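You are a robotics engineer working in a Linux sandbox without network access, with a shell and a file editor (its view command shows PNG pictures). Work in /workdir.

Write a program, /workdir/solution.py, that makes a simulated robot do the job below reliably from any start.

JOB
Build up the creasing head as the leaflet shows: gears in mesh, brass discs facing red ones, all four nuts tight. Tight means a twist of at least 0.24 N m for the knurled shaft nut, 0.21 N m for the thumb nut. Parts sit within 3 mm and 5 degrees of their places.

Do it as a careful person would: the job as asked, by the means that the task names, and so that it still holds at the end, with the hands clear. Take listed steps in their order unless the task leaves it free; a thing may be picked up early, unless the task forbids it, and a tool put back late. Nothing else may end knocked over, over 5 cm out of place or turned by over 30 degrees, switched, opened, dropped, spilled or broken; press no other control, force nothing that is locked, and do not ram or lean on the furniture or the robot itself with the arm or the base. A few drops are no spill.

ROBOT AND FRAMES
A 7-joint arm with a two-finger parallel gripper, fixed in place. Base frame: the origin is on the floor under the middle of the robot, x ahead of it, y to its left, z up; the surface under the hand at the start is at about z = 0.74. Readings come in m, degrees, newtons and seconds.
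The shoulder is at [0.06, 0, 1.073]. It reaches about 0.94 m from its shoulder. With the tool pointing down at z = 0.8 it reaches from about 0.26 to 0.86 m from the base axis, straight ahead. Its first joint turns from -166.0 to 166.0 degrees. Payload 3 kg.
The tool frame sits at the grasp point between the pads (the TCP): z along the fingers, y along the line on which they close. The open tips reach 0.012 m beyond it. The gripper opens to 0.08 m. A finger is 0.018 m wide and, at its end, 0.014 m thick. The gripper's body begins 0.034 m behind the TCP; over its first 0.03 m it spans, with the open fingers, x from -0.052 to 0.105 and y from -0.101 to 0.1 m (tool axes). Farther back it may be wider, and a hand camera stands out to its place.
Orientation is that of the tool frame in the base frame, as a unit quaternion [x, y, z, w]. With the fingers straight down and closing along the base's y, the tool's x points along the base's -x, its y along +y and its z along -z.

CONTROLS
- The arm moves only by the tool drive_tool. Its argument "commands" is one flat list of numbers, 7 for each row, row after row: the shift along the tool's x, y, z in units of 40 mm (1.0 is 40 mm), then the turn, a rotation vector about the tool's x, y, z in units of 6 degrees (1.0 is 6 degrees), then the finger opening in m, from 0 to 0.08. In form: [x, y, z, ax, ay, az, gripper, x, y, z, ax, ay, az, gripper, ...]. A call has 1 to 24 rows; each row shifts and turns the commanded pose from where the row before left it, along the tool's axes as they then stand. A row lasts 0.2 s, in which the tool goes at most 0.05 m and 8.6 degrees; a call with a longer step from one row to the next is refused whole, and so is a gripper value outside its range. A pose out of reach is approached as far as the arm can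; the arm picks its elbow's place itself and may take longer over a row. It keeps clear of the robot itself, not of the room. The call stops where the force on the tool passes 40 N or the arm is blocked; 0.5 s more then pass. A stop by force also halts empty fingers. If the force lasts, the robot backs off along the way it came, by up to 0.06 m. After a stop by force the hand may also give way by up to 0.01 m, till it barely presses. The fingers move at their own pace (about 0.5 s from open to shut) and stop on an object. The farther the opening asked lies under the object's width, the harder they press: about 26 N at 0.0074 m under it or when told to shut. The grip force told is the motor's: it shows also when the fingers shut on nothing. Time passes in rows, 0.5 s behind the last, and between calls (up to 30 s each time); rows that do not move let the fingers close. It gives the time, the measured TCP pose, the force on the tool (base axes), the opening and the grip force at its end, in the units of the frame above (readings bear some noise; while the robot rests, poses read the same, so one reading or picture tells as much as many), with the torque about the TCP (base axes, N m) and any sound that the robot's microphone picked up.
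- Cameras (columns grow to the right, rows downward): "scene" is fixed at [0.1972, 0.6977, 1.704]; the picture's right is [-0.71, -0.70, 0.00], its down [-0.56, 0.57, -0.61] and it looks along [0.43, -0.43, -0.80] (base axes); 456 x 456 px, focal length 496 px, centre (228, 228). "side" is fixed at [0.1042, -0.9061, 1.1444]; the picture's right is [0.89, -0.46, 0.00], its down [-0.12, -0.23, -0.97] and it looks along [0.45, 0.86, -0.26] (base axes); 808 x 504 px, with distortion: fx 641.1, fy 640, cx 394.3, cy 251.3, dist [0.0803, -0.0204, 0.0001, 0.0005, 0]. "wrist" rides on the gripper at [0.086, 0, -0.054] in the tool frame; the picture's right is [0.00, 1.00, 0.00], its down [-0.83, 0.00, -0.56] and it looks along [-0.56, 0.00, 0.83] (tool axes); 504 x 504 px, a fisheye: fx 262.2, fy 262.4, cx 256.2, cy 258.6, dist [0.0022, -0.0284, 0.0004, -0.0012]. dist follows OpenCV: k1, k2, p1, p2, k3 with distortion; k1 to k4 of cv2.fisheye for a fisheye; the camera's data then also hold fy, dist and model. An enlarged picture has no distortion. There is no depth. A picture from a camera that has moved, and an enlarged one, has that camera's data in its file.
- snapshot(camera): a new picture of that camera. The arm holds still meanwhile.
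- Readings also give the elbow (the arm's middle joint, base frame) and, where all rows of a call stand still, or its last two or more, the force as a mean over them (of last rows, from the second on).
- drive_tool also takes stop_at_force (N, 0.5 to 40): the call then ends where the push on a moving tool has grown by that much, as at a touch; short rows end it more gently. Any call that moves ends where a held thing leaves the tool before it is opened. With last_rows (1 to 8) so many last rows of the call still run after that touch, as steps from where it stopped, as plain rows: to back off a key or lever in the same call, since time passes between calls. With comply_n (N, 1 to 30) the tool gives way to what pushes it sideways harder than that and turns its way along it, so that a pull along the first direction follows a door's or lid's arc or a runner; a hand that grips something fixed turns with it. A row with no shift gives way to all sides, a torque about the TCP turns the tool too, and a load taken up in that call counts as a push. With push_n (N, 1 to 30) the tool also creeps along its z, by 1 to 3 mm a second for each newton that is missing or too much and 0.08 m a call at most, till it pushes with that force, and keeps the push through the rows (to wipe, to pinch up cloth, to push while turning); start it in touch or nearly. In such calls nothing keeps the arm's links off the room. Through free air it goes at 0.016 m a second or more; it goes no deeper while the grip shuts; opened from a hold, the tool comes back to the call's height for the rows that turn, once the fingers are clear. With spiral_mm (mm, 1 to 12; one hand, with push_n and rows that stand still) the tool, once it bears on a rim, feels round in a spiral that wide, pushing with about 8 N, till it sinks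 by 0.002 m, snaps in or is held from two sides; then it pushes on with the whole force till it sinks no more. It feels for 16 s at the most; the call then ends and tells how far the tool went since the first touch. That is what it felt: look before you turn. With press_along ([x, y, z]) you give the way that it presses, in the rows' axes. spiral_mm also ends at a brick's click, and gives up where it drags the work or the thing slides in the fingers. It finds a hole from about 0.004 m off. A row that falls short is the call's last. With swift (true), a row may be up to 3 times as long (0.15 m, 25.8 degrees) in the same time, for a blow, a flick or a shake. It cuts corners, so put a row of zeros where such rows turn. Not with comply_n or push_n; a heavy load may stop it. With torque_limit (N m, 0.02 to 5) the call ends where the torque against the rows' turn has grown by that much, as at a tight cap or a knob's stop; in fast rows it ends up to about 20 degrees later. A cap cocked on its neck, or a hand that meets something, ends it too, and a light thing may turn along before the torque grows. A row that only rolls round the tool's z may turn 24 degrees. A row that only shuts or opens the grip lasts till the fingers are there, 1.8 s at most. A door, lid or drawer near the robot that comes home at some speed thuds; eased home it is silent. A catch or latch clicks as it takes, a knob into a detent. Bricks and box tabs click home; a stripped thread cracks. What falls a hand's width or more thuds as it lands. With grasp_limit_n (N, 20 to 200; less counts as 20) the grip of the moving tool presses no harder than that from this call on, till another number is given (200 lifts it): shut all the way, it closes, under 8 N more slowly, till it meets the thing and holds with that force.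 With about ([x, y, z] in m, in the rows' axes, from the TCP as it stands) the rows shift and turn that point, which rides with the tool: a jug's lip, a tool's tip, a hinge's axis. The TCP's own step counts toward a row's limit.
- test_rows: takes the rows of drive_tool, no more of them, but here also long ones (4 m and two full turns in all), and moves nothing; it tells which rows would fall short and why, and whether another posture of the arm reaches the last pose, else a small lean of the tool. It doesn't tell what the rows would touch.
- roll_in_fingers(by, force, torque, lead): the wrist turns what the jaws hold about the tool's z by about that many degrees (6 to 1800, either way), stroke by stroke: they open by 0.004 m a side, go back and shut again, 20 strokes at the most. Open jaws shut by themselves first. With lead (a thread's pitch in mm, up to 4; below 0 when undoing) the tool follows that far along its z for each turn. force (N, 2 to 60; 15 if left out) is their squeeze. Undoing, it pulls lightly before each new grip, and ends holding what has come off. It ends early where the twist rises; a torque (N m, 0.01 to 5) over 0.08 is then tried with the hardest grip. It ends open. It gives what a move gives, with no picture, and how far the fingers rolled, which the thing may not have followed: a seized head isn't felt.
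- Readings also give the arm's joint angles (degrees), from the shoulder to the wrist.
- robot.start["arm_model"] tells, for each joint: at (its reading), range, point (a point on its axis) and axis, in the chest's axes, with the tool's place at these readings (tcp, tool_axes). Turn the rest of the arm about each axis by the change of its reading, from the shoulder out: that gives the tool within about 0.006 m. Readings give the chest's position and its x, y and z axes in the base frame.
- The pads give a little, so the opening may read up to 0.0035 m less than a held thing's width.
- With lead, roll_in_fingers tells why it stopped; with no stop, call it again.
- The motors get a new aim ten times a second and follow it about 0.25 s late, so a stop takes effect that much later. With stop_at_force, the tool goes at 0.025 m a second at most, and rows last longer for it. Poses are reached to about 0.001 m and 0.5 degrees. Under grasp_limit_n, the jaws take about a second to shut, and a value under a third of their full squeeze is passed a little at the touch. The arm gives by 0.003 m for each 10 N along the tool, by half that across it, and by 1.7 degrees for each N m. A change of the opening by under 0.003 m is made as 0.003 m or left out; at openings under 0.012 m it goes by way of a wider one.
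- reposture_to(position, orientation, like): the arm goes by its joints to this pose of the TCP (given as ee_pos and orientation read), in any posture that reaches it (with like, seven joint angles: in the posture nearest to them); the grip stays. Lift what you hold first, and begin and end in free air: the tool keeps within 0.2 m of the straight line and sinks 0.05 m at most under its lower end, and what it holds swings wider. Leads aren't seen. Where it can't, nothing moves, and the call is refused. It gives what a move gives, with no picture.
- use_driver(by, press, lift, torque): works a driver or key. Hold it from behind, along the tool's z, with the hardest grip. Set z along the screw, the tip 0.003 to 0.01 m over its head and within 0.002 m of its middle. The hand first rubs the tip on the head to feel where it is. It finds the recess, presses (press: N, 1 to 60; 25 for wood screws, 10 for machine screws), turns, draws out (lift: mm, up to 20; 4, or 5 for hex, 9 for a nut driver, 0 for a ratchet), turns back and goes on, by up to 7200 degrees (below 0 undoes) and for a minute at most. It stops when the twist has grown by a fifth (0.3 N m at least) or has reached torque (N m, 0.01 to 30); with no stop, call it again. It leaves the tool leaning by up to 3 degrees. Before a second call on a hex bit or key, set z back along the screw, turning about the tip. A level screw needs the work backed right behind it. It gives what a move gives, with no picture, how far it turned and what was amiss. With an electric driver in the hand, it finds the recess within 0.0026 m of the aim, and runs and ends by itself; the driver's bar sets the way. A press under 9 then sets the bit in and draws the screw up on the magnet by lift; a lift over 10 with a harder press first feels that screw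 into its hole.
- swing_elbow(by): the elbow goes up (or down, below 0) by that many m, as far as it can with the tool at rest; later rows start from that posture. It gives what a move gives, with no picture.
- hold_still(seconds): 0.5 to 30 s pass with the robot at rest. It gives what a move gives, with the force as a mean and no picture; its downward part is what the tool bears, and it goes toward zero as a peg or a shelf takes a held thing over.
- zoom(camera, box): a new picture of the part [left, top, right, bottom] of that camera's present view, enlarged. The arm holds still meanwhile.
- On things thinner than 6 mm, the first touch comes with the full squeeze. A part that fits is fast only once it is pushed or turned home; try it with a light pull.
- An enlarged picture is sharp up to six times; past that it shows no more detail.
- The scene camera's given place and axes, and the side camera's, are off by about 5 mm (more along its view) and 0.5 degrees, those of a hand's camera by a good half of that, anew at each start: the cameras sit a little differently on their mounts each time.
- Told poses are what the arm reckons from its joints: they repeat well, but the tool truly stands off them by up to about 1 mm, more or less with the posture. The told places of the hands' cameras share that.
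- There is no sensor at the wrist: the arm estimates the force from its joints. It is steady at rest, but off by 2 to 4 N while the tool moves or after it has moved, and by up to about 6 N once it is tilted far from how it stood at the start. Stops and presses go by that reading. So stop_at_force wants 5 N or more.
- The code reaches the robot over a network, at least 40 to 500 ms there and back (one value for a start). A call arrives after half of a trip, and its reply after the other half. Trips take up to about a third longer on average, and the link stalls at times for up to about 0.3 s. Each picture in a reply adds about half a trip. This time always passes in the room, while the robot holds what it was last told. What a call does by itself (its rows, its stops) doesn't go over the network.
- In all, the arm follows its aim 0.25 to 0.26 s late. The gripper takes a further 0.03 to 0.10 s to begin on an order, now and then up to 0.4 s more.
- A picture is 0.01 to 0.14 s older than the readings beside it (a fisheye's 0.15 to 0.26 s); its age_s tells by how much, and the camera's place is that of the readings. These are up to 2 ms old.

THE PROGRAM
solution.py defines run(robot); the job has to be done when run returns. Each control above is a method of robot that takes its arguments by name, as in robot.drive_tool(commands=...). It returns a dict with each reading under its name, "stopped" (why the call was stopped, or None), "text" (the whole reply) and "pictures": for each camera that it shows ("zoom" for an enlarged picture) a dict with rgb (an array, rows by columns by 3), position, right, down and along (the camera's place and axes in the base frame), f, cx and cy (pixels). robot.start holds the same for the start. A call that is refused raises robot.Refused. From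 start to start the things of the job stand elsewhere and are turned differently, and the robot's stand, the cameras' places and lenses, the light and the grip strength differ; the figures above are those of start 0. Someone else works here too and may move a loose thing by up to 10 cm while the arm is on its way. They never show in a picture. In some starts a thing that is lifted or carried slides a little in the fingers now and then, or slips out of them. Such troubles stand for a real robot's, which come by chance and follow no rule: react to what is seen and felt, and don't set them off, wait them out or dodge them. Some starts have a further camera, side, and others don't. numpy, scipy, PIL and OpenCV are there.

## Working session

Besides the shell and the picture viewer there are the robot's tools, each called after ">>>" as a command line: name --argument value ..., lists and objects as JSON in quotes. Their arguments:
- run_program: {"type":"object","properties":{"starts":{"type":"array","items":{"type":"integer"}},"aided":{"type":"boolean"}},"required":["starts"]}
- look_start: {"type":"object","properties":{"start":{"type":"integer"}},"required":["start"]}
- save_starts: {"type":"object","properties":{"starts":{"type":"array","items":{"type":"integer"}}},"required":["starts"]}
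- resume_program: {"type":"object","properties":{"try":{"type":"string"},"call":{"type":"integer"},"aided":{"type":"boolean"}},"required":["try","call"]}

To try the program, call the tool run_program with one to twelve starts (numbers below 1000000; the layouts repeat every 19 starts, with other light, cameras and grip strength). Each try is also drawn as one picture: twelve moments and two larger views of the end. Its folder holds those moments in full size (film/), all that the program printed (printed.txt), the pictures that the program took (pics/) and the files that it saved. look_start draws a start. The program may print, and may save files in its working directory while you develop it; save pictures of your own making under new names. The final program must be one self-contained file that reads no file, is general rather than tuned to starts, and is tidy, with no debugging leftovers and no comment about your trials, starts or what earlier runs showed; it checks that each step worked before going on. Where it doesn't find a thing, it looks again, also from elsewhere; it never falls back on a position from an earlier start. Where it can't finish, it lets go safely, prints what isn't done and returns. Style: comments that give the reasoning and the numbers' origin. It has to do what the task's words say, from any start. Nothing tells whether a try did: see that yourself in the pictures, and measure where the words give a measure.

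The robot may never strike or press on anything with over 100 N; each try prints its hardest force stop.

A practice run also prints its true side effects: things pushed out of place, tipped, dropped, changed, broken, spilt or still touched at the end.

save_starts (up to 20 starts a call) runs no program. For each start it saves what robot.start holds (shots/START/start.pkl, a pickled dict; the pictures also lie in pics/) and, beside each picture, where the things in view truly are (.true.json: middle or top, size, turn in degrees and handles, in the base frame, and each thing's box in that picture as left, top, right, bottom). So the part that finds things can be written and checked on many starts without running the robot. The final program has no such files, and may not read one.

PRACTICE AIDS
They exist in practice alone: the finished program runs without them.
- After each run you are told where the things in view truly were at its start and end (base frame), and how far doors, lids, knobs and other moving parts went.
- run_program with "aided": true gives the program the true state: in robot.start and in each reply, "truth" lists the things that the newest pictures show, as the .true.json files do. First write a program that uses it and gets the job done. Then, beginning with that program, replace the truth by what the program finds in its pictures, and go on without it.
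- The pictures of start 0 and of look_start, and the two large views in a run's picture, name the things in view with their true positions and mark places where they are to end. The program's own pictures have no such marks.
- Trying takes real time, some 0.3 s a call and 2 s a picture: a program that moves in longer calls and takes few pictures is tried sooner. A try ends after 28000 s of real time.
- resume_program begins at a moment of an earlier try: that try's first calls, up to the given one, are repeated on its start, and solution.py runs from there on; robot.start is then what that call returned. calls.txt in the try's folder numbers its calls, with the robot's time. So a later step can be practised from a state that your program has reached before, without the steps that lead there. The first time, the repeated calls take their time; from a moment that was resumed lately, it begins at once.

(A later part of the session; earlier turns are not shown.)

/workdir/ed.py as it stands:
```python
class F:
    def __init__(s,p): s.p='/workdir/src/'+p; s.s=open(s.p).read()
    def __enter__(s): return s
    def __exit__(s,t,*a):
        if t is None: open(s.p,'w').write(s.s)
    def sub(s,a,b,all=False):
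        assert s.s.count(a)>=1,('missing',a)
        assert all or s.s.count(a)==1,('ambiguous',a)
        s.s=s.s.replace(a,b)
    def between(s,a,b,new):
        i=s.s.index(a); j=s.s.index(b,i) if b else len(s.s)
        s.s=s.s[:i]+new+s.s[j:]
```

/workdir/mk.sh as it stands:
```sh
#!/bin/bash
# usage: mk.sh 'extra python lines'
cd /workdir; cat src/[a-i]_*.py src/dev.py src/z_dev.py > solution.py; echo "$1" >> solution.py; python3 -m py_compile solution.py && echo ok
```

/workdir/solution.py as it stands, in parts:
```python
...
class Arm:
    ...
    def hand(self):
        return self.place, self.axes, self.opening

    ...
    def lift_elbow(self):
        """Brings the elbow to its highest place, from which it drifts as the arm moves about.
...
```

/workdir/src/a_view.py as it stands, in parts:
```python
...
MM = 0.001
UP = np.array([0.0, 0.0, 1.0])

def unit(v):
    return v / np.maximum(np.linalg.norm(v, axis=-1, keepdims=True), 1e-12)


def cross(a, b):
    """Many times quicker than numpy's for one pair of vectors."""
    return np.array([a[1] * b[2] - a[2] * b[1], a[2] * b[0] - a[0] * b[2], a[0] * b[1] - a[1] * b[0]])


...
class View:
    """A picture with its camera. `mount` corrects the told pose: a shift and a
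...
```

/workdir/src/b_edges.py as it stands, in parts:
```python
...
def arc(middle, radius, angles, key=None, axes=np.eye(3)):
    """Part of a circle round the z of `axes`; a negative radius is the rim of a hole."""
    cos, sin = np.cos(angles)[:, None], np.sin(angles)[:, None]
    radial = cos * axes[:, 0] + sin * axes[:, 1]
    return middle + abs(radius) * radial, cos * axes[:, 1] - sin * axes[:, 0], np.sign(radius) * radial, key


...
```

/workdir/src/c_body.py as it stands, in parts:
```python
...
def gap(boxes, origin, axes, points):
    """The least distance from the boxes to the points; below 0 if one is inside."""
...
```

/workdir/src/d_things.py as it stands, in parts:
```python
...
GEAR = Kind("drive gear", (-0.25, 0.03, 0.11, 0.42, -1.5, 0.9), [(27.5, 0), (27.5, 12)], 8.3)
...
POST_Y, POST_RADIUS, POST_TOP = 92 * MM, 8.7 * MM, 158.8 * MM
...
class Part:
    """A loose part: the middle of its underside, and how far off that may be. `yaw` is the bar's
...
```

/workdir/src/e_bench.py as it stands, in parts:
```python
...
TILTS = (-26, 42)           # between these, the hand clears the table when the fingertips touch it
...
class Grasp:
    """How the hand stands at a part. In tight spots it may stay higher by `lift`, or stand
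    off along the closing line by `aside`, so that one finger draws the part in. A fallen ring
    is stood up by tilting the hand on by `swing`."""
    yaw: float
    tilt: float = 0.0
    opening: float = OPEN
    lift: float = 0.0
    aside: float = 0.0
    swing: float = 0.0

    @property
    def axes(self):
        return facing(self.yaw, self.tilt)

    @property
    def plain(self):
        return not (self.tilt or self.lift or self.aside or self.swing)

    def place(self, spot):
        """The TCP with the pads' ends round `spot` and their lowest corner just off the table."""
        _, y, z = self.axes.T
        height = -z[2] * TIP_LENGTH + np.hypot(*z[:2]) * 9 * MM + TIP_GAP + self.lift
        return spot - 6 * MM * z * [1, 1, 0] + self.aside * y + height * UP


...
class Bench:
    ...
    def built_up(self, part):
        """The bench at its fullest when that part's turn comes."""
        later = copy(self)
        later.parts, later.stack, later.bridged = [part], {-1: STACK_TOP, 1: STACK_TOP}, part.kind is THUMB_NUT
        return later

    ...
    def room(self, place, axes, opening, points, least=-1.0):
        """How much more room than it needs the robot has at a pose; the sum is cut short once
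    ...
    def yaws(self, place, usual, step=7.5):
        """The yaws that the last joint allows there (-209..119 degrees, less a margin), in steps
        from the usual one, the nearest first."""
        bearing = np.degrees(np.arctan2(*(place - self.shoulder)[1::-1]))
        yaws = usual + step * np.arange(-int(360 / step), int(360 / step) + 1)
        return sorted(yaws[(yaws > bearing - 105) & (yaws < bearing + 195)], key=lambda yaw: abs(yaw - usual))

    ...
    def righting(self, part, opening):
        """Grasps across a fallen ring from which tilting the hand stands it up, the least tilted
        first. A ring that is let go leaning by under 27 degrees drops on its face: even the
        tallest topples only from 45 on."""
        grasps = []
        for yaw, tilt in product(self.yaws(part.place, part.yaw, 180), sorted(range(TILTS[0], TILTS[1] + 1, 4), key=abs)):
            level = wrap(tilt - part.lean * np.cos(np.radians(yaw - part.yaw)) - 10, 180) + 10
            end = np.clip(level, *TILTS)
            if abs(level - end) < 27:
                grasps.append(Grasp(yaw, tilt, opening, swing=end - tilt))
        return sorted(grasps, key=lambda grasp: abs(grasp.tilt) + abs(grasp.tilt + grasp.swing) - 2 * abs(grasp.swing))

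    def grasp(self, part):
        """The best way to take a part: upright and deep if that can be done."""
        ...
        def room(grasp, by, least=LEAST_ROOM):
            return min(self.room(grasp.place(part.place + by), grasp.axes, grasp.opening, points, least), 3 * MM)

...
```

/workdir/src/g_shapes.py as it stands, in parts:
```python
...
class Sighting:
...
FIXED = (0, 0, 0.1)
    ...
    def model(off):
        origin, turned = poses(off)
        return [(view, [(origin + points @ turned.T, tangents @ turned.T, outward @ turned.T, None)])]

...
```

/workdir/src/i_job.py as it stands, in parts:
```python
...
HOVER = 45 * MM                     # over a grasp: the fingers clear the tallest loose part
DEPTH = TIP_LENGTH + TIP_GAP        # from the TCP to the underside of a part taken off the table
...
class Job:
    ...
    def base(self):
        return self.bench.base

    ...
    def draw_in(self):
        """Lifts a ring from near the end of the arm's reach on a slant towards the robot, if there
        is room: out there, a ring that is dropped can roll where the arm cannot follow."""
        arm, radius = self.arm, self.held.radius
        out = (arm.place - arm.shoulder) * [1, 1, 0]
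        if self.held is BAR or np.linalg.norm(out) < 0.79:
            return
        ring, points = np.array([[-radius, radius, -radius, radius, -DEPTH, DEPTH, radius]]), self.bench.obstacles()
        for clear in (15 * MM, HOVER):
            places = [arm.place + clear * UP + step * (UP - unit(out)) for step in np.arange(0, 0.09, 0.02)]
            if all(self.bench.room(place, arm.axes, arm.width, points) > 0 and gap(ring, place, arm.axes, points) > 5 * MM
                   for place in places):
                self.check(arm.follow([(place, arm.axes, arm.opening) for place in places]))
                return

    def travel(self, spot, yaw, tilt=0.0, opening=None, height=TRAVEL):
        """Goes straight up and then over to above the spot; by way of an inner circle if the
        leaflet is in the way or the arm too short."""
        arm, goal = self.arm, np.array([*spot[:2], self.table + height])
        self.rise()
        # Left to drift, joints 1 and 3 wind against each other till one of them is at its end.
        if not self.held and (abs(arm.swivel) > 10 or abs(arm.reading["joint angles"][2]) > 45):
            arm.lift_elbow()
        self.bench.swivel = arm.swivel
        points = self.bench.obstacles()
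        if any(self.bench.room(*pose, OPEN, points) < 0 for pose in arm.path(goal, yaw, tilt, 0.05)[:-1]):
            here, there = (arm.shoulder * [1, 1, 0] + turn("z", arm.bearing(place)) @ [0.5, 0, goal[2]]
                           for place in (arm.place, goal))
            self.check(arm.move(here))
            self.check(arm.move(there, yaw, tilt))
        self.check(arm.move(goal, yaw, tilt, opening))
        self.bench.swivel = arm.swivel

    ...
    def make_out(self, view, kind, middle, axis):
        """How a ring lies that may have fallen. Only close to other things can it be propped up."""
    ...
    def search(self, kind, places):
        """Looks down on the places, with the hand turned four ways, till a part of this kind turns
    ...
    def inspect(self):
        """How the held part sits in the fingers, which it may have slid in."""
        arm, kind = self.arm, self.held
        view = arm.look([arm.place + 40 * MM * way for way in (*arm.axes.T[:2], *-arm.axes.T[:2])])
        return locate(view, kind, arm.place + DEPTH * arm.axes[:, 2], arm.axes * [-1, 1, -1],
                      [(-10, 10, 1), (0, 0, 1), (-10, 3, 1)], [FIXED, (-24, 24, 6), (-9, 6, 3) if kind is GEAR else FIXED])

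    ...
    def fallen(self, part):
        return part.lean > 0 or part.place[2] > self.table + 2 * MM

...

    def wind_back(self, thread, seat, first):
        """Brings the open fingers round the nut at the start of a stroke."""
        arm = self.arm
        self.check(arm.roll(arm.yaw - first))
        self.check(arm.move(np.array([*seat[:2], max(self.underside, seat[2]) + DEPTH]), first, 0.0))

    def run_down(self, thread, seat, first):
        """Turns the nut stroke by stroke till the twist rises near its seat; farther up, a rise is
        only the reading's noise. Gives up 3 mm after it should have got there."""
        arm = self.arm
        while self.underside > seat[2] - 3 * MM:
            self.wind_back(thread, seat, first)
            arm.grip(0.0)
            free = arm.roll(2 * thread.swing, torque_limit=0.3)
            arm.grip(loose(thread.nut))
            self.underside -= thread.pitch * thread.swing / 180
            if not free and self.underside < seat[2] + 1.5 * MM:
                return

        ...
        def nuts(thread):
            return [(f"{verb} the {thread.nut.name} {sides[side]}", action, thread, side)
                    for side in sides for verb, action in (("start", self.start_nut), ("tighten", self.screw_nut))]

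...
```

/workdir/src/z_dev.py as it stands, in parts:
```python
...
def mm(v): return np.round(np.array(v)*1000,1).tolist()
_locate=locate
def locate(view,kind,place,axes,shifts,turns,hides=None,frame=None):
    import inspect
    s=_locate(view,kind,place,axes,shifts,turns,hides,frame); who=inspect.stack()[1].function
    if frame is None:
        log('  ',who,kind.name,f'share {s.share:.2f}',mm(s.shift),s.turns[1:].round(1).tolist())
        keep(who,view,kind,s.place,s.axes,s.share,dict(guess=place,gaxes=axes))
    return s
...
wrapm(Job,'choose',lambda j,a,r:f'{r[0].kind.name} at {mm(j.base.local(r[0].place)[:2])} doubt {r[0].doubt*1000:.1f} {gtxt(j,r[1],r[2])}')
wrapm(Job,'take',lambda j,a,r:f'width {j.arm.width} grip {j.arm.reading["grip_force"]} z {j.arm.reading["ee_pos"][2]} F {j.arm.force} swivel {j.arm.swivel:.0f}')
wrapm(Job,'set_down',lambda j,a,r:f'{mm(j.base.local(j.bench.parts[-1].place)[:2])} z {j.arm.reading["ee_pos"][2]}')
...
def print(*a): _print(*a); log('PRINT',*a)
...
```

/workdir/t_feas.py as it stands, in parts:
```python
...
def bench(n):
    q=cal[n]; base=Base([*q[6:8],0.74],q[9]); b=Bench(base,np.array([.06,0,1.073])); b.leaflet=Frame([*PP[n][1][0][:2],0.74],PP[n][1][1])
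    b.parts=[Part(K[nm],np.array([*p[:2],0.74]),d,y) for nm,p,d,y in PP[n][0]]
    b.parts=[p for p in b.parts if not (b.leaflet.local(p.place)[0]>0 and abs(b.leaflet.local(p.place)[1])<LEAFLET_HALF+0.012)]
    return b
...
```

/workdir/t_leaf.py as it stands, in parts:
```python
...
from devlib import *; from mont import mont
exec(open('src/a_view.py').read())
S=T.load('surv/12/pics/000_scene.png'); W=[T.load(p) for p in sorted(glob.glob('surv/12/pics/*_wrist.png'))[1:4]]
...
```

```bash
cd /workdir && cat src/[a-i]_*.py > /tmp/final.py && awk 'length>120{print FILENAME":"FNR": "$0}' src/[a-i]_*.py; python3 - <<'EOF'
import ast,re,collections
s=open('/tmp/final.py').read(); t=ast.parse(s)
names=collections.Counter(re.findall(r'[A-Za-z_]\w*',s))
defs=set()
for n in ast.walk(t):
    if isinstance(n,(ast.FunctionDef,ast.ClassDef)): defs.add(n.name)
    elif isinstance(n,ast.Name) and isinstance(n.ctx,ast.Store): defs.add(n.id)
    elif isinstance(n,ast.Attribute) and isinstance(n.ctx,ast.Store): defs.add(n.attr)
    elif isinstance(n,ast.alias): defs.add(n.asname or n.name)
print('once:',[d for d in defs if names[d]==1])
# locals stored but never loaded
for f in ast.walk(t):
    if isinstance(f,ast.FunctionDef):
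        st={n.id for n in ast.walk(f) if isinstance(n,ast.Name) and isinstance(n.ctx,ast.Store)}|{a.arg for a in f.args.args}
        ld={n.id for n in ast.walk(f) if isinstance(n,ast.Name) and isinstance(n.ctx,ast.Load)}
        if st-ld-{'_','self'}: print(f.name,st-ld-{'_','self'})
at={n.attr for n in ast.walk(t) if isinstance(n,ast.Attribute) and isinstance(n.ctx,ast.Load)}
print('attrs unread:',{n.attr for n in ast.walk(t) if isinstance(n,ast.Attribute) and isinstance(n.ctx,ast.Store)}-at)
print('methods unused:',{f.name for c in t.body if isinstance(c,ast.ClassDef) for f in c.body if isinstance(f,ast.FunctionDef)}-at)
print(len(s.splitlines()))
EOF
grep -n "\.force\|\.picture\b" /tmp/final.py; grep -ho "'sound[^}]*" runs/035_*/trace.txt | sort | uniq -c | sort -rn | head; grep -ho "{'[a-z ]*'" runs/035_*/trace.txt | sort | uniq -c | sort -rn | head -20
```

```text
src/e_bench.py:201:         for yaw, tilt in product(self.yaws(part.place, part.yaw, 180), sorted(range(TILTS[0], TILTS[1] + 1, 4), key=abs)):
src/f_arm.py:61:         return np.array([np.arctan2(elbow @ cross(line, up), elbow @ up), *turned.ravel(), *turned @ model["tcp"] + shift])
src/h_base.py:51:                     arc(post + STUD_TOP * UP, STUD_TIP, round_about), arc(post + POST_TOP * UP, POST_RADIUS, round_about)]
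src/i_job.py:94:             if all(self.bench.room(place, arm.axes, arm.width, points) > 0 and gap(ring, place, arm.axes, points) > 5 * MM
src/i_job.py:272:                       [(-10, 10, 1), (0, 0, 1), (-10, 3, 1)], [FIXED, (-24, 24, 6), (-9, 6, 3) if kind is GEAR else FIXED])
src/i_job.py:305:             places = [self.base.at(x, y, 0) for x, y in ((-0.15, 0), (0, 0.2), (0, -0.2), (0.05, 0), (-0.15, 0.4), (-0.15, -0.4))]
src/i_job.py:310:             return self.failed(part), not self.fallen(part), np.linalg.norm(part.place - self.arm.place) + 20 * part.doubt
src/i_job.py:334:         near = [other for other in bench.parts if other.kind is kind and np.linalg.norm(other.place - part.place) < 20 * MM]
src/i_job.py:343:         part, share = Part(kind, np.array([*seen.place[:2], self.table]), 0.7 * MM, rough.yaw + seen.turns[2]), seen.share
src/i_job.py:345:             other, better = self.make_out(view, kind, rough.place + rough.height / 2 * UP, rough.axis * self.fallen(rough))
src/i_job.py:460:             cramped = [part for part in bench.parts if part not in left and bench.built_up(part).grasp(part)[1] < 1 * MM]
once: ['force']
wind_back {'thread'}
attrs unread: {'picture'}
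methods unused: {'force', '__init__'}
1941
39:        self.picture = picture
   8938 {'commands'
   1957 {'mean force'
    859 {'camera'
     51 {'seconds'
     42 {'position'
      6 {'heard'
```

```bash
cd /workdir && grep -o "{'heard.*" runs/03[25]_*/trace.txt | cut -c1-200; grep -o "'heard[^}]*" runs/03[25]_*/trace.txt | wc -l; python3 - <<'EOF'
from ed import F
with F('a_view.py') as f:
    f.sub("        self.picture = picture\n","")
    f.s='''"""Builds up the creasing head.

The hand camera finds the base and the loose parts, and is calibrated on the base's edges. Each part
is located again from close by, taken with a grasp that has been checked against a model of arm and
table, measured in the fingers, and put on in the leaflet's order:

    two gears, two blue spacers, a red and a brass disc, two yellow spacers, a red and a brass disc,
    two green spacers, a red and a brass disc, two shaft nuts, the bridge bar, two thumb nuts.

The red discs go on the shaft by the red label, the brass ones on that by the yellow label. A step
counts as done once the part is seen at its seat; a nut also has to be felt tight.
Lengths are in metres and angles in degrees, unless said otherwise.
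"""
'''+f.s
    f.sub('''def unit(v):''','''def distance(a, b):
    return np.linalg.norm(a - b)


def unit(v):''')
with F('f_arm.py') as f:
    f.sub('''    @property
    def force(self):
        return np.array(self.reading["contact_force"], float)

''','')
    f.sub('''        return np.array([np.arctan2(elbow @ cross(line, up), elbow @ up), *turned.ravel(), *turned @ model["tcp"] + shift])''',
'''        swivel = np.arctan2(elbow @ cross(line, up), elbow @ up)
        return np.array([swivel, *turned.ravel(), *(turned @ model["tcp"] + shift)])''')
with F('e_bench.py') as f:
    f.sub('''        grasps = []
        for yaw, tilt in product(self.yaws(part.place, part.yaw, 180), sorted(range(TILTS[0], TILTS[1] + 1, 4), key=abs)):''',
'''        grasps, tilts = [], sorted(range(TILTS[0], TILTS[1] + 1, 4), key=abs)
        for yaw, tilt in product(self.yaws(part.place, part.yaw, 180), tilts):''')
with F('h_base.py') as f:
    f.sub('''STUD_TIP, round_about), arc(post + POST_TOP''','''STUD_TIP, round_about),
                    arc(post + POST_TOP''')
with F('i_job.py') as f:
    f.sub('''        for clear in (15 * MM, HOVER):
            places = [arm.place + clear * UP + step * (UP - unit(out)) for step in np.arange(0, 0.09, 0.02)]
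            if all(self.bench.room(place, arm.axes, arm.width, points) > 0 and gap(ring, place, arm.axes, points) > 5 * MM
                   for place in places):''','''        for clear in (15 * MM, HOVER):
            places = [arm.place + clear * UP + step * (UP - unit(out)) for step in np.arange(0, 0.09, 0.02)]
            if all(self.bench.room(place, arm.axes, arm.width, points) > 0
                   and gap(ring, place, arm.axes, points) > 5 * MM for place in places):''')
    f.sub('''        return locate(view, kind, arm.place + DEPTH * arm.axes[:, 2], arm.axes * [-1, 1, -1],
                      [(-10, 10, 1), (0, 0, 1), (-10, 3, 1)], [FIXED, (-24, 24, 6), (-9, 6, 3) if kind is GEAR else FIXED])''',
'''        shifts = [(-10, 10, 1), (0, 0, 1), (-10, 3, 1)]
        turns = [FIXED, (-24, 24, 6), (-9, 6, 3) if kind is GEAR else FIXED]
        return locate(view, kind, arm.place + DEPTH * arm.axes[:, 2], arm.axes * [-1, 1, -1], shifts, turns)''')
    f.sub('''            places = [self.base.at(x, y, 0) for x, y in ((-0.15, 0), (0, 0.2), (0, -0.2), (0.05, 0), (-0.15, 0.4), (-0.15, -0.4))]
            if not self.search(kind, places):''','''            round_base = ((-0.15, 0), (0, 0.2), (0, -0.2), (0.05, 0), (-0.15, 0.4), (-0.15, -0.4))
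            if not self.search(kind, [self.base.at(x, y, 0) for x, y in round_base]):''')
    f.sub('''        part, share = Part(kind, np.array([*seen.place[:2], self.table]), 0.7 * MM, rough.yaw + seen.turns[2]), seen.share
''','''        part = Part(kind, np.array([*seen.place[:2], self.table]), 0.7 * MM, rough.yaw + seen.turns[2])
        share = seen.share
''')
    f.sub('''            other, better = self.make_out(view, kind, rough.place + rough.height / 2 * UP, rough.axis * self.fallen(rough))
''','''            middle = rough.place + rough.height / 2 * UP
            other, better = self.make_out(view, kind, middle, rough.axis * self.fallen(rough))
''')
    f.sub('''            cramped = [part for part in bench.parts if part not in left and bench.built_up(part).grasp(part)[1] < 1 * MM]
''','''            cramped = [part for part in bench.parts
                       if part not in left and bench.built_up(part).grasp(part)[1] < 1 * MM]
''')
    f.sub('def wind_back(self, thread, seat, first)','def wind_back(self, seat, first)')
    f.s=f.s.replace('self.wind_back(thread, seat, first)','self.wind_back(seat, first)')
import re
for n in ('d_things.py','e_bench.py','g_shapes.py','i_job.py'):
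    with F(n) as f:
        f.s=re.sub(r'np\.linalg\.norm\(([a-z_.]+) - ([a-z_.]+)\)',r'distance(\1, \2)',f.s)
s=open('src/z_dev.py').read()
s=s.replace('F {j.arm.force}','F {j.arm.reading["contact_force"]}')
s=s.replace("_locate=locate\n","_vi=View.__init__\ndef _init(v,picture,mount=None): v.picture=picture; _vi(v,picture,mount)\nView.__init__=_init\n_locate=locate\n")
open('src/z_dev.py','w').write(s)
EOF
awk 'length>120{print FILENAME":"FNR": "$0}' src/[a-i]_*.py; grep -n "distance" src/[a-i]_*.py | cut -c1-150; ./mk.sh ''
```

```text
runs/032_start108/trace.txt:{'heard': 'thud', 'stopped in row 6': 'the held thing left the tool; the commanded pose is now the measured one'}
runs/032_start108/trace.txt:{'heard': 'thud', 'stopped in row 4': 'the held thing left the tool; the commanded pose is now the measured one'}
runs/032_start96/trace.txt:{'heard': 'thud', 'stopped in row 6': 'the held thing left the tool; the commanded pose is now the measured one'}
runs/035_start102/trace.txt:{'heard': 'thud', 'stopped in row 6': 'the held thing left the tool; the commanded pose is now the measured one'}
runs/035_start107/trace.txt:{'heard': 'thud', 'stopped in row 6': 'the held thing left the tool; the commanded pose is now the measured one'}
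runs/035_start107/trace.txt:{'heard': 'thud', 'stopped in row 5': 'the held thing left the tool; the commanded pose is now the measured one'}
runs/035_start120/trace.txt:{'heard': 'thud', 'stopped in row 5': 'the held thing left the tool; the commanded pose is now the measured one'}
runs/035_start98/trace.txt:{'heard': 'thud', 'stopped in row 6': 'the held thing left the tool; the commanded pose is now the measured one'}
runs/035_start98/trace.txt:{'heard': 'thud', 'stopped in row 4': 'the held thing left the tool; the commanded pose is now the measured one'}
31
src/a_view.py:30:def distance(a, b):
src/c_body.py:70:    """The least distance from the boxes to the points; below 0 if one is inside."""
src/d_things.py:233:        if all(distance(part.place, other.place) > 0.7 * (part.kind.radius + other.kind.radius)
src/e_bench.py:79:                apart = distance(new.place, old.place)
src/e_bench.py:112:        free = cv2.distanceTransform(np.pad(np.uint8(~taken), 1), cv2.DIST_L2, 5)[1:-1, 1:-1] * FRONT_STEP
src/g_shapes.py:92:    scale = view.focal[0] * MM / distance(place, view.eye)
src/i_job.py:243:            if any(part.kind is kind and all(distance(part.place, old) > 20 * MM for old in known)
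src/i_job.py:249:                       and all(distance(middle, part.place) > 25 * MM for part in bench.parts)]
src/i_job.py:311:            return self.failed(part), not self.fallen(part), distance(part.place, self.arm.place) + 20 * part.doubt
src/i_job.py:323:        return sum(distance(part.place, place) < 20 * MM for place in self.failures)
src/i_job.py:335:        near = [other for other in bench.parts if other.kind is kind and distance(other.place, part.place) < 20 * MM]
src/i_job.py:661:        seen = self.behold(nut, seat) if distance(arm.place, seat) > 40 * MM else None
ok
```

```bash
cd /workdir && python3 - <<'EOF'
from ed import F
with F('i_job.py') as f:
    f.sub('''        if not self.held and (abs(arm.swivel) > 10 or abs(arm.reading["joint angles"][2]) > 45):
            arm.lift_elbow()
''','''        # That is best put right with an empty hand.
        if max(abs(arm.swivel) / 10, abs(arm.reading["joint angles"][2]) / 45) > (2 if self.held else 1):
            arm.lift_elbow()
''')
EOF
./mk.sh ''; tail -2 solution.py | cut -c1-100
```

```text
ok
        except Stuck as e: print('STUCK',e)
```

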